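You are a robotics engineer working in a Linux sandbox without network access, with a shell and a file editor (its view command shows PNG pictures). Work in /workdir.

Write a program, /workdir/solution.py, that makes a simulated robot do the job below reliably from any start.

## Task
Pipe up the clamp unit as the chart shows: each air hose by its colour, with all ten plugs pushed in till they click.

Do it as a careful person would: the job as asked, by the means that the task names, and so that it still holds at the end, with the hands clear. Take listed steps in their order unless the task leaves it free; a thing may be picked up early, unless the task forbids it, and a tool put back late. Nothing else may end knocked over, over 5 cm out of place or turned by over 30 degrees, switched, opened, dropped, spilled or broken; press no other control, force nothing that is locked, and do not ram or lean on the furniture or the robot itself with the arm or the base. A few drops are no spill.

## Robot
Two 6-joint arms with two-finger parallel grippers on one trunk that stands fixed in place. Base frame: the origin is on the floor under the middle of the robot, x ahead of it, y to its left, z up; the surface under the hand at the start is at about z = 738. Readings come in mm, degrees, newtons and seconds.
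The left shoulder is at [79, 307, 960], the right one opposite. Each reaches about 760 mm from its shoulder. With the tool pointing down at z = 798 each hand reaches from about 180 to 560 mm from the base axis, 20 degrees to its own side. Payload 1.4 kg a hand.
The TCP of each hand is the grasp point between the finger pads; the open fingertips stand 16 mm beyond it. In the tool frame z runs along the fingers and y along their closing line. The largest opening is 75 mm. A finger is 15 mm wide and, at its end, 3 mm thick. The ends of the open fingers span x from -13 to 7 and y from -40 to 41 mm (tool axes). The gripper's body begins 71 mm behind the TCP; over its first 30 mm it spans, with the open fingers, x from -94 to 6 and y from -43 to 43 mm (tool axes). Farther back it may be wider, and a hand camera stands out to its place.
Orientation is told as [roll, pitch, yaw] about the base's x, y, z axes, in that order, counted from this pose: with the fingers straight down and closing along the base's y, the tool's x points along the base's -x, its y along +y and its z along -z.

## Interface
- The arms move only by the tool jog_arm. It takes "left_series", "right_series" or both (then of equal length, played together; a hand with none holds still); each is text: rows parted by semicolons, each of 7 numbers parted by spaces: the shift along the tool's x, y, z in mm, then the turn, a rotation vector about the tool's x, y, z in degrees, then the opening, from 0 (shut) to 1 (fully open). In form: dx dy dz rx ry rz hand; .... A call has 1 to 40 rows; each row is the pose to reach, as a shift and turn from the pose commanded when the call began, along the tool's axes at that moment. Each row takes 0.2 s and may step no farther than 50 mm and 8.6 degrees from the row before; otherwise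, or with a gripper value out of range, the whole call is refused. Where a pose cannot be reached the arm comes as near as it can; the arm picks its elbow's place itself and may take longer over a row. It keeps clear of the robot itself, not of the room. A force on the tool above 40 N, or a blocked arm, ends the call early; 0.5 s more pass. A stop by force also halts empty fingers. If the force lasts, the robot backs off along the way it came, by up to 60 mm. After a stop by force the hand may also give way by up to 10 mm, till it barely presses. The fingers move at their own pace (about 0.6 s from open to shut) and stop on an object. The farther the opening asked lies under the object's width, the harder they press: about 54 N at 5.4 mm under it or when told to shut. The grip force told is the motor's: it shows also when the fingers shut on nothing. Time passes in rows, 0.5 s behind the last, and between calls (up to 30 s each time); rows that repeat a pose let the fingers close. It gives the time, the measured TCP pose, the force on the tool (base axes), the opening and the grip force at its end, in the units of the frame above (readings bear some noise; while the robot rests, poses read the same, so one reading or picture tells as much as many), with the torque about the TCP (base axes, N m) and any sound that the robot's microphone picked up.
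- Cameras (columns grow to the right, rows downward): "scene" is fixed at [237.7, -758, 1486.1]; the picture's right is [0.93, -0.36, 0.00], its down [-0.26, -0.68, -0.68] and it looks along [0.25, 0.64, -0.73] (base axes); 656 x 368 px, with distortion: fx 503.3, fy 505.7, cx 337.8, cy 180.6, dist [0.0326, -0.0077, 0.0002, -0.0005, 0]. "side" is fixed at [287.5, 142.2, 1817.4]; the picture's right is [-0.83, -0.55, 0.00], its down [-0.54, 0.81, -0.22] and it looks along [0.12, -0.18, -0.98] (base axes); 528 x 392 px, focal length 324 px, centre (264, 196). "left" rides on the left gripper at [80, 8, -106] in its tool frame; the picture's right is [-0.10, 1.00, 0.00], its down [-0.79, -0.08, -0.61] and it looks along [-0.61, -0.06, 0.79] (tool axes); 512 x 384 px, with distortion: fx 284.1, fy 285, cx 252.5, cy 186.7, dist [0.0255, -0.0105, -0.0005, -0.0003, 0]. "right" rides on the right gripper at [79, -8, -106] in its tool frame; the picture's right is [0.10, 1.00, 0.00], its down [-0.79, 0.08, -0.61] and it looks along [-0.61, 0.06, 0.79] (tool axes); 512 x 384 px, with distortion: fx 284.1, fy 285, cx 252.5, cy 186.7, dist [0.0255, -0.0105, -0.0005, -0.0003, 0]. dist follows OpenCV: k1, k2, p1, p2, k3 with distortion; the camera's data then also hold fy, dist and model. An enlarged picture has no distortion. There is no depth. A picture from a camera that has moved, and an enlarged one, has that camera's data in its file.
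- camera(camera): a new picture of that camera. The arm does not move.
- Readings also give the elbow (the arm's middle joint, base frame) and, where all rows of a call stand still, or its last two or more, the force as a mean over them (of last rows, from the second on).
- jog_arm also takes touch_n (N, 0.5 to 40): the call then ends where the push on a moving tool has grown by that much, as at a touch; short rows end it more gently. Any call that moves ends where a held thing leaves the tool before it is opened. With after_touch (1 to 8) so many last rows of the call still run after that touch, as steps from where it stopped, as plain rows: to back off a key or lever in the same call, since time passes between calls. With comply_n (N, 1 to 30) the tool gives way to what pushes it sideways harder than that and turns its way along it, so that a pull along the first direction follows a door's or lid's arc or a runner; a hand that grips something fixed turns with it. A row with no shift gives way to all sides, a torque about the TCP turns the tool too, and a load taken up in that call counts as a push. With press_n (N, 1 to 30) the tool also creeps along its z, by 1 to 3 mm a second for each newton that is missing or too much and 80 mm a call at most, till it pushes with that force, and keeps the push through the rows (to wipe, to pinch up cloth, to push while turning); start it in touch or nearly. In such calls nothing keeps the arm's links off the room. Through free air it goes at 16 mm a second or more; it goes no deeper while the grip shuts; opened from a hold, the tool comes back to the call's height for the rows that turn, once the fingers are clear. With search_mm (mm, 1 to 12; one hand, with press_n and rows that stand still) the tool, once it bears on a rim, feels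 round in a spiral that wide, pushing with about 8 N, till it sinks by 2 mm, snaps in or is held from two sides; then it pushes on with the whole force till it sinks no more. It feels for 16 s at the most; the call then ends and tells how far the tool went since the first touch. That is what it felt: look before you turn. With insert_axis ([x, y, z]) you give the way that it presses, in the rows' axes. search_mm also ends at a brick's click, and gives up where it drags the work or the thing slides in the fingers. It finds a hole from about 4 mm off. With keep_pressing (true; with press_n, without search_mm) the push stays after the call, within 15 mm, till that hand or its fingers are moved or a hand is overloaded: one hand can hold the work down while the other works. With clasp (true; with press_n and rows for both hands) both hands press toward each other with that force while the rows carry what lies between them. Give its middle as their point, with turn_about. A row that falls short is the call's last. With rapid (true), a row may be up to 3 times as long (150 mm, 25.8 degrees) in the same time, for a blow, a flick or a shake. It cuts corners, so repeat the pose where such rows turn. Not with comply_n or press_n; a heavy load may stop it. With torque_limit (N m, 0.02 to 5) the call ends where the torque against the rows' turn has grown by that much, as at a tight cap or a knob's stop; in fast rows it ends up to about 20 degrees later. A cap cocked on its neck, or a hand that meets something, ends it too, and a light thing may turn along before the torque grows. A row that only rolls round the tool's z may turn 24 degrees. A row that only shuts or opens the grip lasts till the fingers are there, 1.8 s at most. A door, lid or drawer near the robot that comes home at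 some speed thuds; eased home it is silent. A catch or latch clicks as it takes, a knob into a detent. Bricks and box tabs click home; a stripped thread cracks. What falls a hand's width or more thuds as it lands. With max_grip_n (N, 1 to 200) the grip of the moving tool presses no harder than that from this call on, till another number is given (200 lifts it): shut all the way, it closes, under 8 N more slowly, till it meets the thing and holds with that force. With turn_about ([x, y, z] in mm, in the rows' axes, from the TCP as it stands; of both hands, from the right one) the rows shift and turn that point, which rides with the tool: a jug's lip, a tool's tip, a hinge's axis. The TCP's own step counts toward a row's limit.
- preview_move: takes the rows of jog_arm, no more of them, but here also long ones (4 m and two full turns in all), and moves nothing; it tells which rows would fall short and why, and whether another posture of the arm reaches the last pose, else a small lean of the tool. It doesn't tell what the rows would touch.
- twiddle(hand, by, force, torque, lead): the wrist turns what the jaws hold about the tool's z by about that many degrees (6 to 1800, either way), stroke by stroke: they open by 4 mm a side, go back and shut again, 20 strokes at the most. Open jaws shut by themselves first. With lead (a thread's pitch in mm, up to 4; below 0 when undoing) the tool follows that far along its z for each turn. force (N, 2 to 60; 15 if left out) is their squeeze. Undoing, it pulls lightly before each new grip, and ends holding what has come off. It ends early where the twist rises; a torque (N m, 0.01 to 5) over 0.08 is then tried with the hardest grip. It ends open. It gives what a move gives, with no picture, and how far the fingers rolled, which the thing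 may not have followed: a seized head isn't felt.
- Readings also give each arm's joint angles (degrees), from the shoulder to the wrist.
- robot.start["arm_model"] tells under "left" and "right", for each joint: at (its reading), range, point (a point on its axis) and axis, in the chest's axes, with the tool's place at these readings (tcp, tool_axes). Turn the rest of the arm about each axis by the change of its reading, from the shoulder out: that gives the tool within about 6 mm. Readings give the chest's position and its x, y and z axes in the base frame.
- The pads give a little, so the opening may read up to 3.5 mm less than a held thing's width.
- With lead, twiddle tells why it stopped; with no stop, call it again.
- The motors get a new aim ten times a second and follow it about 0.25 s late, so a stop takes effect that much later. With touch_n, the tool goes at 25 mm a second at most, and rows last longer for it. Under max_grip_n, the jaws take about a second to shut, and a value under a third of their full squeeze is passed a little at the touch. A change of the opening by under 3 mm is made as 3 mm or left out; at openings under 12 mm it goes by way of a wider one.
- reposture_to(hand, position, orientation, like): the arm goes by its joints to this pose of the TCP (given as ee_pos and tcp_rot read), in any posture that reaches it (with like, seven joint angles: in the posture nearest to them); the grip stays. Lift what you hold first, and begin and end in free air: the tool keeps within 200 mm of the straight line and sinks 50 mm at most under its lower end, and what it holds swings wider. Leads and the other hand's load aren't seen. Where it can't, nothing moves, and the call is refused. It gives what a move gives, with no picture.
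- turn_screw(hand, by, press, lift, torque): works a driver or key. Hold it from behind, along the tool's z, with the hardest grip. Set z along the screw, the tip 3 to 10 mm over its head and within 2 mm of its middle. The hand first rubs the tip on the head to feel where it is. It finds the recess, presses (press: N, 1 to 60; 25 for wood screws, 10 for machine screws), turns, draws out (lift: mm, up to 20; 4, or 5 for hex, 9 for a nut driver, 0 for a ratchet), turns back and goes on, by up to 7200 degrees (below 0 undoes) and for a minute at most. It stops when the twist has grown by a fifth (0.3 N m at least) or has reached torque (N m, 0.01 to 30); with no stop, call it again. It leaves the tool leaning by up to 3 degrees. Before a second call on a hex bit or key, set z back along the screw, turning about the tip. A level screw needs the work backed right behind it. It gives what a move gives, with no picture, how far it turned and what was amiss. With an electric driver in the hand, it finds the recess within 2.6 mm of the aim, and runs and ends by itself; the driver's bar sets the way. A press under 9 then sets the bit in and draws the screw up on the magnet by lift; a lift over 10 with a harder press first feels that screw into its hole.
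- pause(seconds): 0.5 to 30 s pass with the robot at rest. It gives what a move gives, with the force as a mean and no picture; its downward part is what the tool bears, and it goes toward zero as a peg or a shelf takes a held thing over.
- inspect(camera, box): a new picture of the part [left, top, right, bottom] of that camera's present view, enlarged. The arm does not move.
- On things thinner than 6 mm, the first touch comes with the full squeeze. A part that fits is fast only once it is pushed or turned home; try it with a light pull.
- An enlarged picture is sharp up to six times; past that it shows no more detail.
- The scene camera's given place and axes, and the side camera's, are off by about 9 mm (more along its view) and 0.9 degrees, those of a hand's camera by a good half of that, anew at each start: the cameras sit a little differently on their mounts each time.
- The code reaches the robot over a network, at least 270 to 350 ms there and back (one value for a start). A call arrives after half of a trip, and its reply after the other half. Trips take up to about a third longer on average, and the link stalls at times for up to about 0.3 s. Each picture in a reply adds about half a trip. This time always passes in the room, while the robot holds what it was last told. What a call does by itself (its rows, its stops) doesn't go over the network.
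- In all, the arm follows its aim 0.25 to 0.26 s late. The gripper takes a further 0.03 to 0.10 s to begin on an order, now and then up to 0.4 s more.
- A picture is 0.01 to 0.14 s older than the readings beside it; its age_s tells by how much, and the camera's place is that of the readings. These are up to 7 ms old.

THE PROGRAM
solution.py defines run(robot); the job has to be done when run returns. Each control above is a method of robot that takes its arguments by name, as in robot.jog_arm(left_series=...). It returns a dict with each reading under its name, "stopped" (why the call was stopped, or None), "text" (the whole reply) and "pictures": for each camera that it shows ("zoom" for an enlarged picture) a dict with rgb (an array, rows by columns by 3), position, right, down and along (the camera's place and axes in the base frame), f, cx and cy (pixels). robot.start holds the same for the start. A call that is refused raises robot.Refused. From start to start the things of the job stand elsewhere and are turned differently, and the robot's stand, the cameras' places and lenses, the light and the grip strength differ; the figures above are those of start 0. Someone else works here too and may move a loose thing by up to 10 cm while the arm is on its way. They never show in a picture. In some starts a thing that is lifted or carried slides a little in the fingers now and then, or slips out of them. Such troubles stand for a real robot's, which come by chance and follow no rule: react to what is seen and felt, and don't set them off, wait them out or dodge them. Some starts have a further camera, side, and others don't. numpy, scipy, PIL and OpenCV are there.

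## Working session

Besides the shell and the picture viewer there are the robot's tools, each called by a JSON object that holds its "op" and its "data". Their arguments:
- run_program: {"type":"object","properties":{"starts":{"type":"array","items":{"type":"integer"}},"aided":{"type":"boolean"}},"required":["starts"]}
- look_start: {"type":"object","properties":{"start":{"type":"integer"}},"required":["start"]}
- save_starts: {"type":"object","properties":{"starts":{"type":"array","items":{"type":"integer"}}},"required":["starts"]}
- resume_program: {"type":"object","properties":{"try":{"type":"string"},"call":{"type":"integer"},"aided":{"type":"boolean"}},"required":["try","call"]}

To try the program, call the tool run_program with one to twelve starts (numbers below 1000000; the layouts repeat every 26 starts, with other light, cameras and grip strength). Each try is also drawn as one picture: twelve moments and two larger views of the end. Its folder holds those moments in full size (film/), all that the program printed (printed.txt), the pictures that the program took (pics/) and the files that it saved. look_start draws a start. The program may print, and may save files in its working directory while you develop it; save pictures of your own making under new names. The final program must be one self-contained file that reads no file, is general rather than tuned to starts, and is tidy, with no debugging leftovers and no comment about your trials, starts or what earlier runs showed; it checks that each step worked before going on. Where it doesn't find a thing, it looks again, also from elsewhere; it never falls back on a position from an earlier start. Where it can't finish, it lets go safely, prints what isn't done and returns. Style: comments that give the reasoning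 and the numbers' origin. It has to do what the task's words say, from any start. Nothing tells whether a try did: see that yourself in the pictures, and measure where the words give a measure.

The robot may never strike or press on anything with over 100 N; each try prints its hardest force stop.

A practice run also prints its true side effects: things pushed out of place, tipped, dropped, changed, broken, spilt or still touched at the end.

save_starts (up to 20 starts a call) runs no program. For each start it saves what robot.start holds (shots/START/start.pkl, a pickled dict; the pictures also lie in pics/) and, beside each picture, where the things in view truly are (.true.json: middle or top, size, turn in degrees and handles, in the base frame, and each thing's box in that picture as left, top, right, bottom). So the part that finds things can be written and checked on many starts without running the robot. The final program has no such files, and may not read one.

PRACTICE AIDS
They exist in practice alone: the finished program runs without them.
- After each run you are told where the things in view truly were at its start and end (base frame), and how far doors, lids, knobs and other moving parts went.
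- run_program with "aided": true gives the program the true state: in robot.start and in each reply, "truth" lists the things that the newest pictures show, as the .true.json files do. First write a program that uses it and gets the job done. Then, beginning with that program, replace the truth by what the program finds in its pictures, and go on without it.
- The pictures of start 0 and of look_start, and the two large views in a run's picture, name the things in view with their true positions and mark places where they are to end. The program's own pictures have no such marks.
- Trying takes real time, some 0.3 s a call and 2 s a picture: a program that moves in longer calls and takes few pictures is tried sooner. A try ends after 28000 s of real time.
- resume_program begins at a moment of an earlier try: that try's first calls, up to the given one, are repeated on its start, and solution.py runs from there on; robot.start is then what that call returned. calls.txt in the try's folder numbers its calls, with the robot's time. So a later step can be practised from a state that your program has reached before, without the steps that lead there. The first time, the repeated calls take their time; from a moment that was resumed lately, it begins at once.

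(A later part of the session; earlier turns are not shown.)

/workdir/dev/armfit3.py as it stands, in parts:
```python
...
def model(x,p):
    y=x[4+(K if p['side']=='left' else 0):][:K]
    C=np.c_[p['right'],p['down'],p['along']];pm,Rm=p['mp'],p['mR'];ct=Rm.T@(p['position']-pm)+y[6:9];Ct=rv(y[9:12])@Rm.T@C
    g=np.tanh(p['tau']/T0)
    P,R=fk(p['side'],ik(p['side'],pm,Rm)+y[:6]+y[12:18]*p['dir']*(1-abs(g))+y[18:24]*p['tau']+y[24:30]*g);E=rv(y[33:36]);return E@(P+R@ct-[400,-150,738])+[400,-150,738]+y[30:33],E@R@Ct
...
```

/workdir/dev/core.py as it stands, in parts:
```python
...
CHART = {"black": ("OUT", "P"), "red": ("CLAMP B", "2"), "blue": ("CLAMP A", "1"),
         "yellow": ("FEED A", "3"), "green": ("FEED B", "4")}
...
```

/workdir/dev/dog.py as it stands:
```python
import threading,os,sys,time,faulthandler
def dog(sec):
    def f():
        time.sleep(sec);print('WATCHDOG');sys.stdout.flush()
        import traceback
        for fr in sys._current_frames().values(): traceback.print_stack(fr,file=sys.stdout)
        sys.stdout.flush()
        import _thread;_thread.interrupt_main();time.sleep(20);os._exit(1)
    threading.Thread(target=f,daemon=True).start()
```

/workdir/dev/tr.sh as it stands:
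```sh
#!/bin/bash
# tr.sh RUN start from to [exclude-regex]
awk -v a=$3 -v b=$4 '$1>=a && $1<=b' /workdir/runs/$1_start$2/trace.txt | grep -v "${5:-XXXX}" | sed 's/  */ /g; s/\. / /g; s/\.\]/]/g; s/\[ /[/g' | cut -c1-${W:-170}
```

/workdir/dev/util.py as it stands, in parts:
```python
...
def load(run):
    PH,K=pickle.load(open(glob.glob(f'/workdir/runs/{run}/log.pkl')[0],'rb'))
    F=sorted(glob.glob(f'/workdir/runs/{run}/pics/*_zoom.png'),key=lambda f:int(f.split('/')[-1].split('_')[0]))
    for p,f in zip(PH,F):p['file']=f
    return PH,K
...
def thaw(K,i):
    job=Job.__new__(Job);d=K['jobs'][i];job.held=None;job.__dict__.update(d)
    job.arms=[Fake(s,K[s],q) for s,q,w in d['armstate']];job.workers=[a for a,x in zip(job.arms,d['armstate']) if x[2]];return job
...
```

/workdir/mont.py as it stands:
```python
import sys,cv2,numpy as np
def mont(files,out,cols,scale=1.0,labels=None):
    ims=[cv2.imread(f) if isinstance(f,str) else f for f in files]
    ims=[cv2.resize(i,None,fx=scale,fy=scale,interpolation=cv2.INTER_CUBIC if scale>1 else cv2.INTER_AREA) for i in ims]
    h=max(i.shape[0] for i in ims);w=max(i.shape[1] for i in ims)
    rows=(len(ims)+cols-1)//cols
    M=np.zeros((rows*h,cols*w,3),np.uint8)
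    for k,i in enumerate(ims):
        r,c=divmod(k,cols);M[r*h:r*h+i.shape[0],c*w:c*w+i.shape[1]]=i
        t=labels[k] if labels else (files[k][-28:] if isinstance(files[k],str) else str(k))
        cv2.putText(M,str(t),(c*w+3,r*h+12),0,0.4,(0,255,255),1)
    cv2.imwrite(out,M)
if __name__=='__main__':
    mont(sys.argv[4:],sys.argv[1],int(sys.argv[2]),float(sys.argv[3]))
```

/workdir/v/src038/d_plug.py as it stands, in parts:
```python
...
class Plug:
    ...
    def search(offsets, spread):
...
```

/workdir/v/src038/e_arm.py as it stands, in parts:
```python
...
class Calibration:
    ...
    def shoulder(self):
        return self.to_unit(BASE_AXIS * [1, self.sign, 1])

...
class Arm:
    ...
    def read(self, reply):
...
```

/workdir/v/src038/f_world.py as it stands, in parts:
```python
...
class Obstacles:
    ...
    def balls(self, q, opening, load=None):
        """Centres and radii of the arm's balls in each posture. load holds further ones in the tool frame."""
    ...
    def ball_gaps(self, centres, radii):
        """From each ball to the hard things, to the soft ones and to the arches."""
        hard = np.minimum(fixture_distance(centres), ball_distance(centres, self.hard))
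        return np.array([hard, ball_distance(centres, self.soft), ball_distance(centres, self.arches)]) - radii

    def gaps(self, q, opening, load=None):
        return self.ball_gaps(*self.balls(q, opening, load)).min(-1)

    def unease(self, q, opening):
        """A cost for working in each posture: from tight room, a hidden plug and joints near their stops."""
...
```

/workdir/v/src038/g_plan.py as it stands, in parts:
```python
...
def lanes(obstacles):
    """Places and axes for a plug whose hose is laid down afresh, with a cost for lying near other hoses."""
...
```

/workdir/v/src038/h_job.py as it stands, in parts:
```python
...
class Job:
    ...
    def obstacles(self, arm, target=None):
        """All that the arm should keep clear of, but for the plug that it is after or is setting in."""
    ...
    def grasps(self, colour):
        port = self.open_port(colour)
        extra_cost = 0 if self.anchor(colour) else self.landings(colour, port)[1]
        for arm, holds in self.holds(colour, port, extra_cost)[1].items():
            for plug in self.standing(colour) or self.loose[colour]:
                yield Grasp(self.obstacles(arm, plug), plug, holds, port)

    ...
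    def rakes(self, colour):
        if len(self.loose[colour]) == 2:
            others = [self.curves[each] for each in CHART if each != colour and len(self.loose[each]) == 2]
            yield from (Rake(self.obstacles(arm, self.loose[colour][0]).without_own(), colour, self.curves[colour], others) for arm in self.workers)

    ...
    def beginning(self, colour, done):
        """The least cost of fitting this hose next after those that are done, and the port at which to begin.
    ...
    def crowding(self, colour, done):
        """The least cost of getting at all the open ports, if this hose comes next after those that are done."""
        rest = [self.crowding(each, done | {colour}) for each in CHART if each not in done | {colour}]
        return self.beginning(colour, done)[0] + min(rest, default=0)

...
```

```bash
cd /workdir/dev; cat films.py | head -50; ls ../runs/038_start407 | head; ls ../runs/038_start407/film; cat harness.py
```

```text
from util import *
# films.py NNN W start:calls[:tagprefix] ...  calls = a,b,c (first picture at/after each) or a-b (all between)
ims=[];W=int(sys.argv[2])
for a in sys.argv[3:]:
    s,cs,*t=a.split(':');run='%s_start%s'%(sys.argv[1],s);PH,K=load(run)
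    I=[i for i,p in enumerate(PH) if p['tag'].startswith(t[0] if t else 'film') and 'file' in p]
    if '-' in cs:lo,hi=map(int,cs.split('-'));J=[i for i in I if lo<=PH[i]['call']<=hi]
    else:J=[next((i for i in I if PH[i]['call']>=int(c)),I[-1]) for c in cs.split(',')]
    ims+=[shown(run,PH,i,W/cv2.imread(PH[i]['file']).shape[1]) for i in J]
h=max(i.shape[0] for i in ims)
sheet([cv2.copyMakeBorder(i,0,h-i.shape[0],0,0,0) for i in ims],min(len(ims),1560//W))
calls.txt
film
film.png
log.pkl
pics
printed.txt
solution.py
trace.txt
00_0s.png
01_54s.png
02_113s.png
03_230s.png
04_354s.png
05_548s.png
06_768s.png
07_1001s.png
08_1236s.png
09_1522s.png
10_1877s.png
11_2202s.png
"""Wraps the robot: logs calls, pictures and truth for offline work."""
import pickle,time,traceback,sys,numpy as np,copy,cv2
import core
from core import *
from dog import dog
np.set_printoptions(precision=1,suppress=True,linewidth=200)
PH=[];CALLS=[];STATE={'t':0,'n':0,'truth':None,'tag':'','job':None}
LOG=open('trace.txt','w',buffering=1)
def log(*a):print('%3d %5.0f'%(STATE['n'],STATE['t']),*a,file=LOG)
def both(*a):log('##',*a)
core.print=both
class Wrap:
    def __init__(s,r):s.r=r;s.start=r.start;s.Refused=r.Refused
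    def __getattr__(s,n):
        f=getattr(s.r,n)
        def g(**k):
            if time.time()>STATE['end']:raise KeyboardInterrupt('time is up')
            STATE['n']+=1
            try:o=f(**k)
            except s.r.Refused as e:both('  !REFUSED',n,str(e)[:200]);raise
            STATE['t']=o.get('time_s',STATE['t'])
            STATE['last']=o
            if o.get('pictures'):STATE['truth']=o.get('truth')
            x={a:b for a,b in o.items() if (a in('stopped','heard') or 'out of reach' in a) and b}
            if x:(log if x=={'heard':'snap'} else both)('  !call %d %s'%(STATE['n'],n),str(x)[:260])
            return o
        return g
def caller():
    f=sys._getframe(2);n=[]
    while f and len(n)<3:
        if f.f_code.co_filename.endswith('core.py') and f.f_code.co_name!='photo':n.append(f.f_code.co_name)
        f=f.f_back
    return '<'.join(n)
def hook(obj,name):
    def deco(g):
        f=getattr(obj,name)
        setattr(obj,name,lambda *a,**k:g(f,*a,**k))
    return deco
@hook(core.Camera,'photo')
def _(f,cam,*a,**k):
    v=f(cam,*a,**k);d=dict(view=View(None,v.f,v.centre,v.p,v.R),side=cam.name,truth=STATE['truth'],call=STATE['n'],t=STATE['t'],tag=STATE['tag'] or caller(),fits=[])
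    for arm in STATE['job'].arms:
        if arm.side==cam.name:d.update(q=arm.q.copy(),cmd=arm.command.copy(),tool=arm.pose(),x=arm.model.x.copy(),width=arm.width,force=arm.force)
    PH.append(d);return v
@hook(core.Job,'__init__')
def _(f,job,*a):STATE['job']=job;f(job,*a)
@hook(core,'fine_fit')
def _(f,view,plug,*a,**k):
    o=f(view,plug,*a,**k);PH[-1]['fits'].append(('plug',view.p,view.R,o.p.copy(),o.R.copy(),o.score,o.colour));return o
@hook(core,'find_port')
def _(f,view,e,*a):
    o=f(view,e,*a);PH[-1]['fits'].append(('port',view.p,view.R,o[0],np.eye(3),o[1],''));STATE['found']=o[1];return o
def tilt(p):return 'p%s tilt %.0f az %.0f s%.2f'%(p.p,angle_between(p.axis,UP),np.degrees(np.arctan2(-p.axis[1],-p.axis[0])),p.score)
@hook(core.Job,'check_hold')
def _(f,job,arm,*a):
    o=f(job,arm,*a);h=job.held;log('   hold #%d'%(len(PH)-1),(h.at(GRIP_HEIGHT)-GRIP_POINT)@frame_round(h.axis,-UP),'slant %.1f y %.1f s%.2f w%.1f'%(np.degrees(np.arctan2(-h.axis[0],-h.axis[2])),np.degrees(h.axis[1]),h.score,arm.width));return o
@hook(core.Job,'sight_port')
def _(f,job,arm,port,*a):
    o=f(job,arm,port,*a);p,R=arm.pose();w=job.held.out_of(p,R);m=o+w.at(TIP);B=frame_round(UP,R[:,2])
    log('   port',(m-port_top(port))@B,'f%.2f TIP'%STATE['found'],(w.at(TIP)-m)@B,'lean',np.degrees(w.axis@B)[:2],'F',arm.force@arm.model.axes@B);return o
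@hook(core,'measure')
def _(f,view,*a,**k):
    n=len(PH[-1]['fits']);o=f(view,*a,**k)
    if o:PH[-1]['fits'][n:]=[('plug',view.p,view.R,o.p.copy(),o.R.copy(),o.score,o.colour)]
    return o
@hook(core,'stands_high')
def _(f,view,plug):
    o=f(view,plug);log('   seat',plug.colour,o,[((x[3]-plug.p).round(1).tolist(),round(x[5],2)) for x in PH[-1]['fits']]);return o
@hook(core.Job,'go')
def _(f,job,arm,*a,**k):
    o=f(job,arm,*a,**k)
    if sys._getframe(2).f_code.co_name in('carry',):snap(job,'carry')
    return o
@hook(core.Job,'let_go')
def _(f,job,*a):
    snap(job,'letgo');return f(job,*a)
@hook(core.Job,'look_closely')
def _(f,job,arm,plug,*a):
    o=f(job,arm,plug,*a);log('   look #%d'%(len(PH)-1),tilt(plug),'in tool',(lambda h:(h.at(GRIP_HEIGHT)-GRIP_POINT)@frame_round(h.axis,-UP))(plug.into(*arm.pose())));return o
@hook(core.Arm,'play')
def _(f,arm,c,*a,**k):
    o=f(arm,c,*a,**k);CALLS.append(dict(n=STATE['n'],side=arm.side,cmd=np.array(c),q=arm.q.copy(),F=arm.force,tag=caller()))
    return o
@hook(core.Job,'press')
def _(f,job,arm,force,*a):
    o=f(job,arm,force,*a);w=job.held.out_of(*arm.pose());log('   press %.0f'%force,o,'F',arm.force,'tip z %.1f lean %.1f'%(w.at(TIP)[2]-PORT_TOP,angle_between(w.axis,UP)));return o
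@hook(core.Job,'take')
def _(f,job,*a):
    snap(job,'take');return f(job,*a)
@hook(core.Arm,'creep')
def _(f,arm,t,*a,**k):
    q=arm.q+t;o=f(arm,t,*a,**k);log('   creep',t,'err',arm.pose()[0]-arm.model.tool(q)[0]);return o
@hook(core.Arm,'move')
def _(f,arm,w,*a,**k):
    o=f(arm,w,*a,**k);log('   move',caller(),len(w),arm.side[0],arm.q.round(),arm.pose()[0].round(),'err',arm.pose()[0]-arm.model.tool(w[-1])[0]);return o
@hook(core.Job,'survey')
def _(f,job,cs,*a,**k):
    f(job,cs,*a,**k)
    for c in cs:log(' survey',c,[tilt(p) for p in job.loose[c]])
@hook(core.Job,'choose')
def _(f,job,*a):
    snap(job,'choose');STATE.setdefault('jobs',[]).append(freeze(job));o=f(job,*a);g=getattr(o,'grasp',o)
    hasattr(g,'q') and log(' choose cost %.0f/%.0f op %.0f'%(o.cost,g.cost,getattr(g,'opening',0)),getattr(g,'spot',''),g.q.reshape(-1,6)[:2][-1].round(),g.place.round(),getattr(g,'hold',None) and 'sl %.0f h %.0f'%(np.degrees(np.arctan2(-g.hold.axis[0],-g.hold.axis[2])),grip_height(g.hold)),{k:v for k,v in job.burdens.items() if v});return o
@hook(core.Job,'raise_hose')
def _(f,job,*a,**k):
    f(job,*a,**k);snap(job,'raised')
@hook(core.Job,'carry')
def _(f,job,arm,port,side,l):
    o=f(job,arm,port,side,l)
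    az=lambda v:np.degrees(np.arctan2(v[1],v[0]))
    log(' carried',port,'side %.0f'%az(side),l is not None and 'aim %.0f'%az(l));return o
@hook(core.Job,'lay_down')
def _(f,job,arm,q):
    log(' lay',tilt(job.held.out_of(*arm.model.tool(q))));return f(job,arm,q)
def snap(job,tag):
    if job.watchers and STATE.get('film',1):STATE['tag']='film '+tag;job.watchers[0].photo(np.array([110,0,60.]),480);STATE['tag']=''
def freeze(job):
    d={k:copy.deepcopy(v) for k,v in job.__dict__.items() if k not in('robot','arms','watchers','workers','setbacks')};d['setbacks']=[]
    d['n']=STATE['n'];d['armstate']=[(a.side,a.q.copy(),a in getattr(job,'workers',[])) for a in job.arms];return d
def guard(robot,f,sec):
    dog(sec+150);STATE['end']=time.time()+sec;t0=time.process_time();t1=time.time();keep={}
    try:f(Wrap(robot),keep)
    except BaseException:both(traceback.format_exc()[-900:] if time.time()<STATE['end'] else 'TIME UP');print(traceback.format_exc()[-80:].strip())
    job=STATE['job']
    for a in job.arms:
        keep[a.side]=a.model;a.model.sightings=[(s[0],None,*s[2:4]) for s in a.model.sightings]
    keep['jobs']=STATE.get('jobs',[])+[freeze(job)];keep['calls']=CALLS
    for p in PH:p['view'].rgb=None
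    pickle.dump((PH,keep),open('log.pkl','wb'))
    print('seated %d sim %.0f cpu %.0f real %.0f pics %d'%(len(job.seated),STATE['t'],time.process_time()-t0,time.time()-t1,len(PH)))

def revive(robot,run,call):
    ph,K=pickle.load(open('/workdir/runs/%s/log.pkl'%run,'rb'))
    STATE['n']=call;robot.start.setdefault('pictures',{});job=core.Job(robot)
    d=[j for j in K['jobs'] if j['n']<=call+1][-1]
    job.__dict__.update({k:v for k,v in d.items() if k not in('sounds','n','armstate')})
    for a in job.arms:
        a.model=K[a.side]
        if a.width<20:a.opening=0
    job.workers=[a for a,x in zip(job.arms,d['armstate']) if x[2]]
    for name in('scene','side'):
        v=[p['view'] for p in ph if p['side']==name and 'pose_watchers' not in p['tag']]
        if v:c=core.Camera(robot,name);c.p,c.R=v[-1].p,v[-1].R;job.watchers.append(c)
    return job
```

```bash
cd /workdir/dev; python3 films.py 038 520 407:20,225,476,760,775,795,842,890,960
```

```text
(no output)
```

View /workdir/v/a.png

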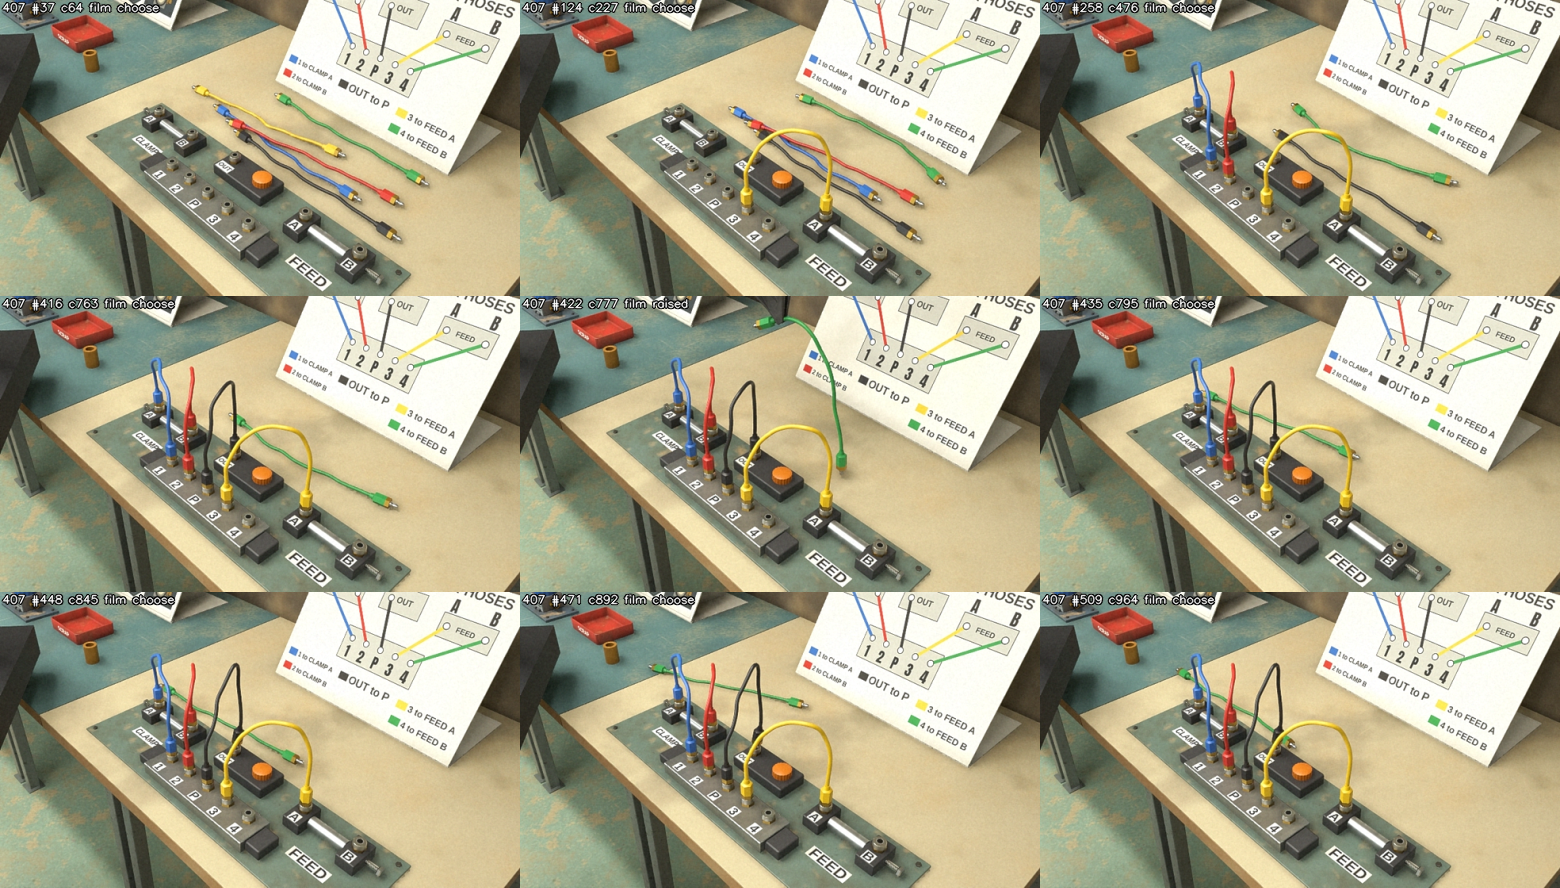

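View /workdir/runs/038_start407/film.png

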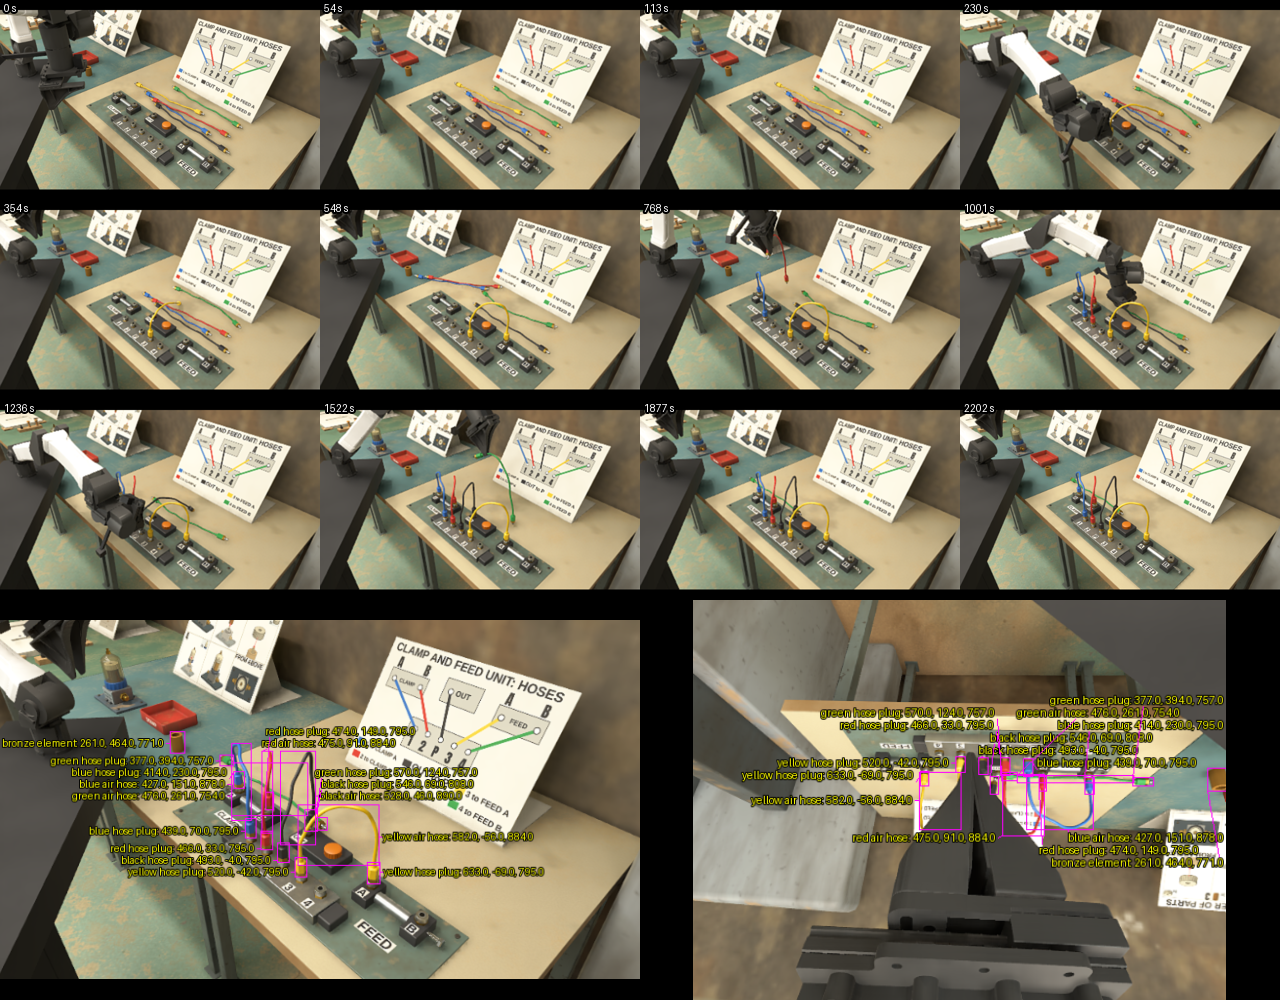

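```bash
cd /workdir/dev; cat util.py; cat t_seat.py; grep -n "def stands_high" -A22 ../src/d_plug.py; grep -n "def is_open" -A12 ../src/*.py; grep -n "def refit" -A25 ../src/d_plug.py; cat sim.py; cat s2.sh
```

```text
from core import *
import pickle,sys,json,glob,time
sys.path.insert(0,'/workdir')
from mont import mont
np.set_printoptions(precision=1,suppress=True,linewidth=200)
def asview(c):
    K=np.array([[c['f'],0,c['cx']-.5],[0,c.get('fy',c['f']),c['cy']-.5],[0,0,1]]);K2=K.copy();K2[1,1]=c['f']
    rgb=cv2.undistort(c['rgb'],K,np.array(c['dist'],float),None,K2) if 'dist' in c else c['rgb']
    return View(rgb,c['f'],K[:2,2],np.array(c['position'],float),np.c_[c['right'],c['down'],c['along']])
def bgr(v):return v.rgb[:,:,::-1].copy()
def line(im,v,a,b,col=(0,255,255),s=1):
    P=np.linspace(a,b,20);P=P[((P-v.p)@v.R[:,2])>30]
    if len(P)>1:cv2.polylines(im,[np.round(((v.project(P)+.5)*s-.5)*8).astype(np.int32)],False,col,1,cv2.LINE_AA,3)
def box(im,v,lo,hi,col=(0,255,255),s=1):
    C=np.array(list(itertools.product(*zip(lo,hi))),float)
    for a,b in itertools.combinations(C,2):
        if (a!=b).sum()==1:line(im,v,a,b,col,s)
def load(run):
    PH,K=pickle.load(open(glob.glob(f'/workdir/runs/{run}/log.pkl')[0],'rb'))
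    F=sorted(glob.glob(f'/workdir/runs/{run}/pics/*_zoom.png'),key=lambda f:int(f.split('/')[-1].split('_')[0]))
    for p,f in zip(PH,F):p['file']=f
    return PH,K
def runs(pat):return [p.split('/')[-1] for p in sorted(glob.glob('/workdir/runs/'+pat))]
def reposed(ph,keep):return ph['view'].moved(*keep[ph['side']].camera(ph['q']))
def draw(im,v,p,R,edges=None,col=(255,0,255),s=1):
    P=np.transpose((edges or plug_edges)((v.p-p)@R),(1,0,2))[0]
    for u in v.project(p+P@R.T):cv2.circle(im,tuple(np.round(((u+.5)*s-.5)*8).astype(int).tolist()),8,col,-1,cv2.LINE_AA,3)
def crop(im,v,p,half=32,out=200):
    u=v.project(p);h=half*v.f/norm(p-v.p);k=out/2/h
    return cv2.warpAffine(im,np.array([[k,0,out/2-k*u[0]],[0,k,out/2-k*u[1]]]),(out,out),flags=cv2.INTER_LINEAR)
def label(im,t):
    for i,l in enumerate(t.split('\n')):
        cv2.putText(im,l,(2,11+12*i),0,.38,(0,0,0),2,cv2.LINE_AA);cv2.putText(im,l,(2,11+12*i),0,.38,(255,255,255),1,cv2.LINE_AA)
    return im
def sheet(ims,cols,f='/workdir/v/a.png'):
    ims=list(ims);ims+=[ims[0]*0]*(-len(ims)%cols)
    cv2.imwrite(f,np.vstack([np.hstack(ims[i:i+cols]) for i in range(0,len(ims),cols)]))
def plot(series,xr,yr,size=(300,220),title=''):
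    im=np.full((size[1],size[0],3),255,np.uint8)
    T=lambda x,y:np.round(np.c_[(np.asarray(x)-xr[0])/(xr[1]-xr[0])*size[0],(yr[1]-np.asarray(y))/(yr[1]-yr[0])*size[1]]).astype(np.int32)
    for r,ax in((xr,0),(yr,1)):
        st=10**np.floor(np.log10((r[1]-r[0])/2))
        for g in np.arange(np.ceil(r[0]/st),r[1]/st)*st:cv2.polylines(im,[T(*([[g,g],yr] if ax==0 else [xr,[g,g]]))],False,(120,)*3 if abs(g)<1e-9 else (220,)*3)
    for x,y,c,l in series:
        if l:cv2.polylines(im,[T(x,y)],False,c,1,cv2.LINE_AA)
        else:[cv2.circle(im,tuple(u.tolist()),2,c,-1) for u in T(x,y)]
    cv2.rectangle(im,(0,0),size,(0,0,0));cv2.putText(im,title,(3,12),0,.4,(0,0,0));return im
class Fake:
    leads=LEADS;lead=Arm.lead
    def __init__(s,side,model,q=PARKINGS[0]):s.side=side;s.sign=1 if side=='right' else -1;s.model=model;s.q=q;s.opening=s.width=32
def thaw(K,i):
    job=Job.__new__(Job);d=K['jobs'][i];job.held=None;job.__dict__.update(d)
    job.arms=[Fake(s,K[s],q) for s,q,w in d['armstate']];job.workers=[a for a,x in zip(job.arms,d['armstate']) if x[2]];return job
def pic(run,ph):
    v=ph['view'];v.tints={};v.rgb=cv2.imread(ph['file'])[:,:,::-1].copy();return v
def shown(run,PH,i,s=1,fits=True):
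    ph=PH[i];v=pic(run,ph);im=cv2.resize(bgr(v),None,fx=s,fy=s,interpolation=cv2.INTER_AREA if s<1 else cv2.INTER_CUBIC);t='%s #%d c%d %s'%(run[9:],i,ph['call'],ph['tag'][:22])
    for kind,vp,vR,p,R,sc,c in ph['fits']:
        if fits:draw(im,v.moved(vp,vR),p,R,port_edges if kind=='port' else None,s=s)
        t+='\n%s %.2f'%(c or kind,sc)
    return label(im,t)
import os
if os.path.exists('/workdir/v/a.png'):os.remove('/workdir/v/a.png')
import copy
_K=None
def fakejob(x,y,z,yaw):
    global _K
    if _K is None:_K=load('019_start0')[1]
    job=Job.__new__(Job);job.arms=[Fake(s,copy.copy(_K[s])) for s in('left','right')];job.workers=job.arms
    for a in job.arms:a.model.use(np.r_[np.array([x,y,z-(x-350)*.0175])-a.model.MIDDLE,0,0,yaw,np.zeros(12)])
    job.loose={c:[] for c in CHART};job.seated=set();job.curves={};job.setbacks=[];return job
from util import *
o=[];hi=[]
for run in runs(sys.argv[1]):
    PH,K=load(run)
    for p in PH:
        if p['tag'].startswith('check_seats') and p['fits']:
            c=p['fits'][0][6];port=min(CHART[c],key=lambda x:norm(port_top(x)-p['fits'][0][3]));v=pic(run,p);s=seated_plug(c,port)
            a,b=is_open(v,port),stands_high(v,s)
            if a or b:print(run,port,a,b)
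            hi.append(stands_high(v,Plug(c,s.at(-8),s.R)))
print(len(hi),np.mean(hi))
283:def stands_high(view, seated):
284-    """Whether the picture clearly shows that this plug is not home. One that is reads within 2 mm."""
285-    def prior(p, axis):
286-        return np.concatenate([(p - seated.p) / [1, 1, 8], axis[..., :2] / 0.02], -1)
287-
288-    fits = [refit(view, Plug(seated.colour, seated.at(rise), seated.R), prior) for rise in (0, 5, 10)]
289-    found = max(fits, key=lambda fit: fit.score)
290-    return found.score > 0.48 and found.p[2] - seated.p[2] > 3
291-
292-
293-def port_edges(eye):
294-    """A port: a bevelled steel sleeve on a brass nut. The origin is the middle of its top."""
295-    edges = round_edges(eye, [(z, 9.8) for z in np.linspace(-7.3, -1.7, 8)])
296-    facing = np.arctan2(eye[1], eye[0])
297-    rims = [(9.0, 0, 0), (9.8, -8.05, 0)] + [(9.0, 0, np.pi)] * int(unit(eye)[2] > 0.03)
298-    for radius, z, side in rims:
299-        for angle in facing + side + np.linspace(-1.15, 1.15, 8):
300-            out = np.array([np.cos(angle), np.sin(angle), 0])
301-            edges.append((radius * out + z * UP, np.cross(UP, out)))
302-    return edges + hexagon_edges(eye, 10.8, np.linspace(-12.4, -9.2, 3), ())
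303-
304-
305-def find_port(view, expected):
../src/d_plug.py:279:def is_open(view, port):
../src/d_plug.py-280-    return any(norm(find_marks(view, 2)[0] - port_top(port)) < 1)
../src/d_plug.py-281-
../src/d_plug.py-282-
../src/d_plug.py-283-def stands_high(view, seated):
../src/d_plug.py-284-    """Whether the picture clearly shows that this plug is not home. One that is reads within 2 mm."""
../src/d_plug.py-285-    def prior(p, axis):
../src/d_plug.py-286-        return np.concatenate([(p - seated.p) / [1, 1, 8], axis[..., :2] / 0.02], -1)
../src/d_plug.py-287-
../src/d_plug.py-288-    fits = [refit(view, Plug(seated.colour, seated.at(rise), seated.R), prior) for rise in (0, 5, 10)]
../src/d_plug.py-289-    found = max(fits, key=lambda fit: fit.score)
../src/d_plug.py-290-    return found.score > 0.48 and found.p[2] - seated.p[2] > 3
../src/d_plug.py-291-
248:def refit(view, plug, prior):
249-    """Find again a plug that should be within a few millimetres of the given pose."""
250-    rough = rough_fit(view, plug.colour, np.tile(plug.p, (30, 1)), np.tile(plug.axis, (30, 1)), 2.5, prior)
251-    rough.R = frame_round(rough.axis, plug.R[:, 0])
252-    return fine_fit(view, [rough, plug], prior)
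253-
254-
255-def measure(view, colour, expected=None):
256-    """A loose plug in an enlarged picture: where it is expected, or else anywhere; at rest, or else in the air."""
257-    def afloat(p, axis):
258-        return resting(p, axis) * np.where(p[..., 2:] > FLAT_RADIUS, [0.06, 1], 1)
259-
260-    fits = []
261-    if expected:
262-        fits.append(refit(view, expected, afloat if resting(expected.p, expected.axis)[0] > 2 else resting))
263-    if all(fit.score < 0.7 for fit in fits):
264-        fits += [fine_fit(view, [guess], resting) for guess in spot_plugs(view, colour, 2)]
265-    best = max(fits, key=lambda fit: fit.score, default=None)
266-    if best and 0.3 < best.score < 0.8:
267-        heights, axes = np.arange(320) % 16 * 10.0, all_directions(320)
268-        places = best.p + np.outer(np.minimum(heights, 0.5 * norm(view.p - best.p)), unit(view.p - best.p))
269-        raised = fine_fit(view, [rough_fit(view, colour, places, axes, 2.5, afloat), best], afloat)
270-        return raised if raised.score > best.score + 0.06 else best
271-    return best
272-
273-
# planning-level dry run: sim.py start[,start..] [seed]
from util import *
import core,collections
B=pickle.load(open('boards.pkl','rb'));az=lambda v:np.degrees(np.arctan2(v[...,1],v[...,0]))
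class A(Fake):
    def pose(s):return s.model.tool(s.q)
    def resync(s):pass
    def move(s,w,pace=1):
        j=s.job
        if j.held and j.anchor(j.held.colour):
            q=np.vstack([np.linspace(a,b,25) for a,b in zip([s.q,*w],w)]);p,R=s.model.tool(q);P=p+R@j.held.p;X=R@j.held.axis;an=seated_plug(j.held.colour,j.anchor(j.held.colour))
            H=az(apply(turn(unit(np.cross(X,UP))*angle_between(X,UP)[:,None]),-R[:,:,2]));j.phi+=list(H-az(an.p-P));j.d+=list(norm(an.at(HOSE_END+30)-P-(HOSE_END+30)*X))
        s.q=np.array(w[-1]);s.width=17 if j.held else s.opening;return True
    def grip(s,o,*a,**k):s.opening=s.width=o
    sweeps=Arm.sweeps
class J(Job):
    def prepare(s):pass
    def check_seats(s):pass
    def look_closely(s,*a):pass
    def check_hold(s,*a):pass
    def push(s,*a):pass
    def survey(s,w):
        for c in CHART:
            for p in s.loose[c]:p.score=1
            if len(s.loose[c])==1 and not s.anchor(c) and not s.standing(c):
                p=s.loose[c][0];s.loose[c]=lying(c,p.p,p.p+SPAN*unit(p.axis*[1,1,0]))
            elif s.anchor(c) and s.loose[c] and not hasattr(s.loose[c][0],'ok'):
                f=port_top(s.anchor(c))*[1,1,0];w=heading(az(s.loose[c][0].p-f)+s.rng.normal()*s.spread);t=np.radians(45+s.rng.normal()*5)
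                s.loose[c]=[Plug(c,f+(180+np.degrees(t))*w+21*UP,frame_round(np.cos(t)*UP-np.sin(t)*w,UP),1)];s.loose[c][0].ok=1;s.out.append('@%.0f'%az(w))
            s.bend(c)
        s.burdens={c:[] for c in CHART}
    def take(s,g):g.arm.q=g.q;s.held=g.hold;g.arm.width=17;g.arm.opening=0
    def enter(s,arm,port,side):arm.move([arm.model.joints(*tool_for(s.held,seated_plug(s.held.colour,port).p,UP,side))]);s.out.append('s%.0f'%az(side))
    def fetch(s,r):
        Job.fetch(s,r);p=r.arm.model.tool(r.q)[0];d=(p[-2]-p[1])*[.8,.8,0];s.loose[r.colour]=lying(r.colour,*[x.p+d for x in s.loose[r.colour]])
    def step(s,o):
        s.phi=[];s.d=[];s.spread=15 if isinstance(o,Grasp) else 4
        s.out.append('| %s%s:%s %.0f'%(o.colour[:3],'>'+o.port[0]+o.port[1:][-1:] if isinstance(o,Grasp) else ' '+type(o).__name__,o.arm.side[0] if hasattr(o,'arm') else '',o.cost))
        try:Job.step(s,o)
        finally:
            if s.phi:
                ph=np.unwrap(s.phi,period=360);ph-=ph[0]//360*360
                if abs(ph-180).max()>110 or max(s.d)>212:s.out.append('!phi%.0f/d%.0f'%(abs(ph-180).max(),max(s.d)))
def lying(c,a,b):
    a,b=np.r_[a[:2],FLAT_RADIUS],np.r_[b[:2],FLAT_RADIUS];u=unit(b-a);m=(a+b)/2
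    return [Plug(c,m-k*u*SPAN/2,frame_round(k*u,UP),1) for k in(1,-1)]
def make(k,seed=0):
    if k>=1000:
        K=load('%03d_start%d'%(k//1000,k%1000))[1];f=thaw(K,0);H={c:[p.p for p in f.loose[c]] if len(f.loose[c])==2 else B[k%1000%26][1][c] for c in CHART};f.curves={}
    else:b,H=B[k];f=fakejob(*b)
    j=J.__new__(J);j.__dict__.update(f.__dict__);j.arms=j.workers=[A(a.side,a.model) for a in f.arms]
    for a in j.arms:a.job=j
    j.rng=np.random.default_rng(k+1000*seed);j.fixed=[];j.sounds=set();j.held=None;j.tries=collections.Counter();j.out=[];j.phi=[];j.d=[]
    j.loose={c:lying(c,*[np.minimum(p,[315,999,999]) for p in H[c]]) for c in CHART};return j
if __name__=='__main__':
  for k in map(int,sys.argv[1].split(',')):
    j=make(k,int(sys.argv[2]) if sys.argv[2:] else 0);t=time.time()
    core.print=lambda m:None if str(m).split()[0] in('taking','shifting','drawing','beginning') else j.out.append('<%s>'%str(m)[:26])
    cr=' '.join('%.0f'%j.crowding(c,frozenset()) for c in CHART);t1=time.time()
    j.work();print(k,'n=%d'%len(j.seated),'[%s] %.0f+%.0fs'%(cr,t1-t,time.time()-t1),' '.join(j.out)[:900],flush=True)
#!/bin/bash
export OMP_NUM_THREADS=1 OPENBLAS_NUM_THREADS=1; python3 sim.py $1 $3 > ../v/s1.txt 2>&1 & python3 sim.py $2 $3 > ../v/s2.txt 2>&1; wait; cat ../v/s1.txt ../v/s2.txt
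```

```bash
cd /workdir/dev; cat > t_407.py <<'E'
from util import *
import collections
PH,K=load('038_start407')
az=lambda v:np.degrees(np.arctan2(v[...,1],v[...,0]))
print([j['n'] for j in K['jobs']])
i=[j['n'] for j in K['jobs']].index(795);job=thaw(K,i);arm=job.arms[0]
print('shoulders',[a.model.shoulder() for a in job.arms])
print('grasps',[(g.arm.side,round(g.cost)if np.isfinite(g.cost) else None) for g in job.grasps('green')])
least,places,axes,crowded,costs=job.lanes('green');print(least)
for k in np.argsort(costs)[:8]:print(places[k],az(axes[k]),costs[k])
r=list(job.rakes('green'))[0];o=job.obstacles(arm)
print(r.cost,o.unease(r.q,0.),o.gaps(r.q,0.),sep='\n')
c,rad=o.balls(r.q,0.);g=o.ball_gaps(c,rad)[2];print(g.argmin(1),c[np.arange(10),g.argmin(1)])
for x in K['calls']:
    if 797<=x['n']<=803:
        c,rad=o.balls(x['q'],0.);g=o.ball_gaps(c,rad)[2];print(x['n'],x['F'],g.min(),g.argmin(),c[g.argmin()],'cam',c[34])
print(job.curves['black'][::4])
job=thaw(K,0)
for done in ([],['yellow'],['yellow','blue'],['yellow','blue','red'],['yellow','blue','red','black']):
    print(done,{c:(round(job.beginning(c,frozenset(done))[0]),round(job.crowding(c,frozenset(done)))) for c in CHART if c not in done})
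E
python3 t_407.py; python3 films.py 038 390 407:833,834:check_seats 408:0-999:check_seats
```

```text
[64, 139, 177, 227, 242, 278, 328, 374, 430, 476, 487, 498, 526, 714, 763, 795, 845, 869, 892, 901, 910, 937, 964, 995, 1022, 1049, 1076, 1098]
shoulders [array([-173. ,  501.7,  209.2]), array([-526.2,   19.7,  209.3])]
grasps [('left', None), ('left', None), ('right', None), ('right', None)]
66.67424305730407
[ 140.  -310.     7.8] 59.99999999999999 inf
[ 140.  -310.     7.8] 70.0 inf
[ 140.  -310.     7.8] 80.0 inf
[ 140.  -310.     7.8] 90.0 inf
[ 140.  -286.     7.8] 59.99999999999999 inf
[ 140.  -286.     7.8] 70.0 inf
[ 140.  -286.     7.8] 80.0 inf
[ 140.  -286.     7.8] 90.0 inf
98.18129910451722
[  2.5   3.9  12.9  90.8  87.6  49.9  69.   78.4  64.1 172.4]
[[ 35.9   0.8   0.9   0.9   0.9   0.9   0.9   1.    1.   46. ]
 [  0.5   6.   -0.3  -4.4  -5.6  -8.8 -11.2 -11.7 -10.2 -21. ]
 [ 10.2  13.4   9.    4.5   0.5  -2.   -4.2  -4.7  -3.1  -9.2]]
[38 38 38 38 38 38 38 38 38 38] [[107.1  24.2 153.1]
 [116.5  24.4 117.7]
 [111.3  23.2 118.5]
 [105.8  22.4 119.2]
 [100.3  21.5 119.8]
 [ 95.   20.3 120.6]
 [ 89.5  19.4 121.2]
 [ 83.9  18.5 121.7]
 [ 78.3  17.6 122.3]
 [ 76.8  19.7 166.4]]
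797 [-13.3   2.4   0.7] 8.120346069335938 38 [103.4  22.8 157.6] cam [166.3  77.9 102.7]
798 [-8.2  0.8  3.4] 10.775491714477539 38 [114.4  26.6 117. ] cam [176.3  83.2  62.6]
799 [ 3.1 -1.1 -3.1] -9.270459175109863 38 [ 79.4  20.8 160.3] cam [141.6  77.5 106.2]
800 [ -3.5  -5.3 -10. ] 12.544292449951172 38 [106.9  34.9 164.3] cam [165.2  93.9 108.3]
801 [15.2 -4.6 -9.4] 6.368963241577148 38 [ 95.3  46.5 163.7] cam [153.9 108.  110.8]
802 [  0.   -9.1 -13.2] 18.806209564208984 38 [ 99.2  62.3 159. ] cam [161.6 122.5 109.1]
[[ 87.   35.   72.3]
 [ 84.6  34.  115.5]
 [ 78.   31.4 149.1]
 [ 68.2  27.4 173.1]
 [ 56.4  22.7 187.5]
 [ 43.5  17.5 192.3]
 [ 30.6  12.3 187.5]
 [ 18.8   7.6 173.1]
 [  9.    3.6 149.1]
 [  2.4   1.  115.5]
 [  0.    0.   72.3]]
[] {'black': (16, 679), 'red': (2, 675), 'blue': (6, 565), 'yellow': (126, 560), 'green': (422, 576)}
['yellow'] {'black': (16, 553), 'red': (2, 502), 'blue': (6, 437), 'green': (407, 434)}
['yellow', 'blue'] {'black': (16, 547), 'red': (4, 459), 'green': (410, 431)}
['yellow', 'blue', 'red'] {'black': (17, 546), 'green': (438, 454)}
['yellow', 'blue', 'red', 'black'] {'green': (529, 529)}
```

View /workdir/v/a.png

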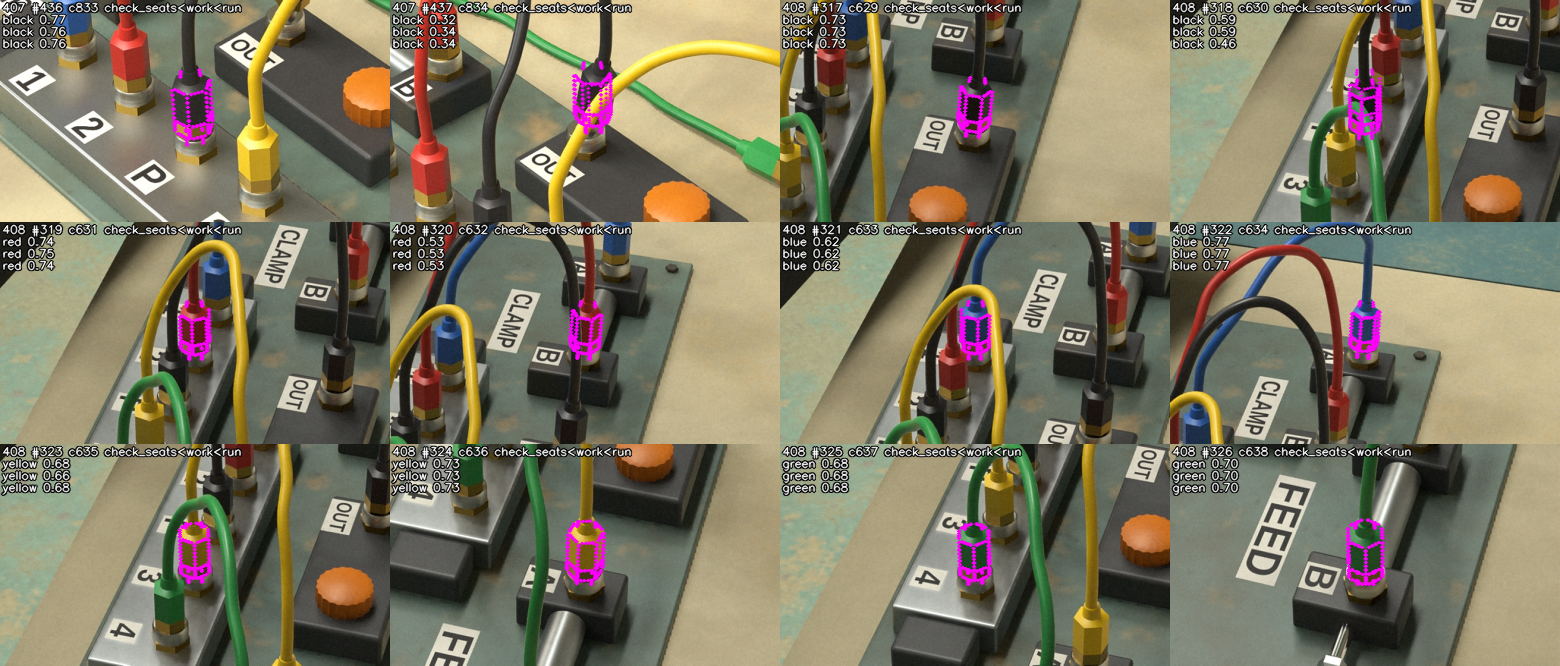

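```bash
cd /workdir/dev; W=200 ./tr.sh 038 408 350 385 "creep\|hold #"; grep seat ../runs/038_start408/trace.txt | cut -c1-100; cat ../runs/038_start408/printed.txt | tail -30; ls ../runs/038_start408/; grep -h "snap" ../runs/038_start408/trace.txt
```

```text
351 717 port [-0.4 -0.8 -0.4] f0.68 TIP [1 -4.4 8.2] lean [0.5 2.4] F [0.5 -0.2 2.1]
353 720 port [-0.2 0.1 -0.2] f0.74 TIP [0.2 -3 1.9] lean [0.8 1.3] F [1.4 8 1 ]
355 724 port [-0.2 -0 -0.1] f0.74 TIP [0 -2.5 4.8] lean [1.2 0.4] F [2.2 7.5 0.9]
357 729 press 4 True F [-0.3 0.2 5 ] tip z -5.1 lean 1.5
358 729 port [-0.5 -0.5 -1.2] f0.65 TIP [0.1 0.1 -3.8] lean [1.2 -0.7] F [0.4 0.1 5 ]
359 732 press 8 True F [6 2.1 11.3] tip z -11.0 lean 1.6
360 734 !call 360 jog_arm {'heard': 'snap'}
360 734 press 12 True F [1.6 0 14.4] tip z -15.4 lean 1.7
361 736 press 4 True F [5.8 2.1 9.7] tip z -13.5 lean 1.0
362 737 press 1 True F [-0.1 -0.4 2.4] tip z -12.1 lean 0.6
363 739 press 0 True F [-1.1 -0.8 -0.7] tip z -11.5 lean 0.6
364 739 port [0 -0.5 0.3] f0.73 TIP [-0.2 -0 -11.8] lean [0.5 -0.4] F [0.1 1.3 -0.7]
367 745 move let_go<handle<step 1 r [34 67 45 80 34 -100] [109 -1 93] err [-0.4 0.8 2.5]
368 750 move go<park<work 1 r [24 -52 122 79 90 -1] [-179 -279 298] err [1.8 -1.8 3.2]
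373 750 survey black []
374 750 choose cost 21/14 op 29 [-3 -2.2 11.6] [14 56 74 41 95 -84] [282 186 8] sl 90 h 35 {}
374 750 ## shifting the yellow hose with the left arm
376 764 move go<approach<handle 1 l [14 51 75 46 95 -83] [278 153 61] err [-0.6 -1.4 1.5]
377 764 look #198 p[286.3 191.1 8.7] tilt 90 az 93 s0.92 in tool [-41.6 -2.5 -38.2]
378 766 move go<approach<handle 1 l [9 52 71 52 93 -87] [284 192 66] err [1.3 2.2 6.7]
379 766 look #199 p[285 187.9 8.2] tilt 90 az 93 s0.89 in tool [-46.1 3.9 3.9]
380 769 move go<approach<handle 1 l [10 51 76 45 95 -73] [278 185 57] err [-1 -1.6 -2.7]
381 769 look #200 p[285.7 188.4 9.1] tilt 90 az 93 s0.87 in tool [-36.6 0.8 -3.5]
382 772 move approach<handle<step 1 l [10 53 75 42 95 -74] [287 186 42] err [2.1 -1.6 6.2]
384 772 look #202 p[285.9 191.1 8 ] tilt 90 az 93 s0.89 in tool [-21.8 7.2 -6.1]
629  1291    seat black False [([0.3, 0.1, 0.9], np.float64(0.73)), ([0.3, 0.1, 0.9], np.float64(0.7
630  1291    seat black False [([-0.1, 0.0, -0.4], np.float64(0.59)), ([-0.1, 0.0, -0.3], np.float64
631  1291    seat red False [([-0.6, -0.1, -0.0], np.float64(0.74)), ([-0.6, -0.1, -0.0], np.float64
632  1291    seat red False [([0.2, 0.0, -0.6], np.float64(0.53)), ([0.2, 0.0, -0.6], np.float64(0.5
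633  1291    seat blue False [([0.0, 0.0, -0.0], np.float64(0.62)), ([0.0, 0.0, -0.0], np.float64(0.
634  1291    seat blue False [([-0.3, -0.0, 0.3], np.float64(0.77)), ([-0.3, -0.0, 0.3], np.float64(
635  1291    seat yellow False [([-0.2, -0.1, -0.1], np.float64(0.68)), ([-0.2, -0.1, -0.1], np.floa
636  1291    seat yellow False [([0.2, -0.1, 0.4], np.float64(0.73)), ([0.2, -0.1, 0.4], np.float64(
637  1291    seat green False [([-0.1, -0.0, 0.0], np.float64(0.68)), ([-0.1, -0.0, -0.0], np.float6
638  1291    seat green False [([-0.1, 0.0, 0.1], np.float64(0.7)), ([-0.1, 0.0, 0.1], np.float64(0.
seated 10 sim 1291 cpu 215 real 2129 pics 327
calls.txt
film
film.png
log.pkl
pics
printed.txt
solution.py
trace.txt
 98   241   !call 98 jog_arm {'heard': 'snap'}
149   327   !call 149 jog_arm {'heard': 'snap'}
203   445   !call 203 jog_arm {'heard': 'snap'}
259   540   !call 259 jog_arm {'heard': 'snap'}
312   649   !call 312 jog_arm {'heard': 'snap'}
360   734   !call 360 jog_arm {'heard': 'snap'}
455   927   !call 455 jog_arm {'heard': 'snap'}
503  1024   !call 503 jog_arm {'heard': 'snap'}
575  1190   !call 575 jog_arm {'heard': 'snap'}
620  1273   !call 620 jog_arm {'heard': 'snap'}
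```

```bash
cd /workdir/dev; cat > t_depth.py <<'E'
import re,glob,numpy as np
R=[]
for f in sorted(glob.glob('/workdir/runs/03[3578]_*/trace.txt')):
    L=open(f).read().split('\n')
    for i,l in enumerate(L):
        if "'snap'" in l and 'press' in L[i+1]:
            F=float(re.search(r'press (\S+)',L[i+1])[1])
            for m in L[i+1:i+8]:
                if 'TIP' in m:R.append((f.split('/')[3],l.split()[0],F,float(re.search(r'TIP \[(.*?)\]',m)[1].split()[2])));break
A=np.array([r[2:] for r in R]);print(len(A))
for F in np.unique(A[:,0]):d=A[A[:,0]==F,1];print(F,len(d),d.mean().round(2),d.std().round(2),d.max())
print([r for r in R if r[3]>-12.1])
E
python3 t_depth.py
```

```text
336
12.0 3 -12.43 0.49 -11.8
16.0 205 -12.9 0.64 -11.5
19.0 106 -12.93 0.76 -11.7
21.0 21 -13.63 2.27 -11.6
23.0 1 -12.6 0.0 -12.6
[('035_start102', '739', 16.0, -12.0), ('035_start2', '237', 16.0, -12.0), ('035_start2', '541', 16.0, -11.6), ('035_start209', '529', 19.0, -11.9), ('035_start211', '244', 16.0, -12.0), ('037_start102', '640', 16.0, -12.0), ('037_start200', '109', 16.0, -12.0), ('037_start302', '196', 19.0, -11.7), ('037_start308', '391', 16.0, -11.9), ('037_start320', '773', 21.0, -11.6), ('037_start321', '158', 16.0, -11.5), ('037_start322', '639', 19.0, -12.0), ('037_start322', '922', 16.0, -11.9), ('038_start403', '291', 16.0, -12.0), ('038_start406', '84', 16.0, -11.6), ('038_start408', '360', 12.0, -11.8)]
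```

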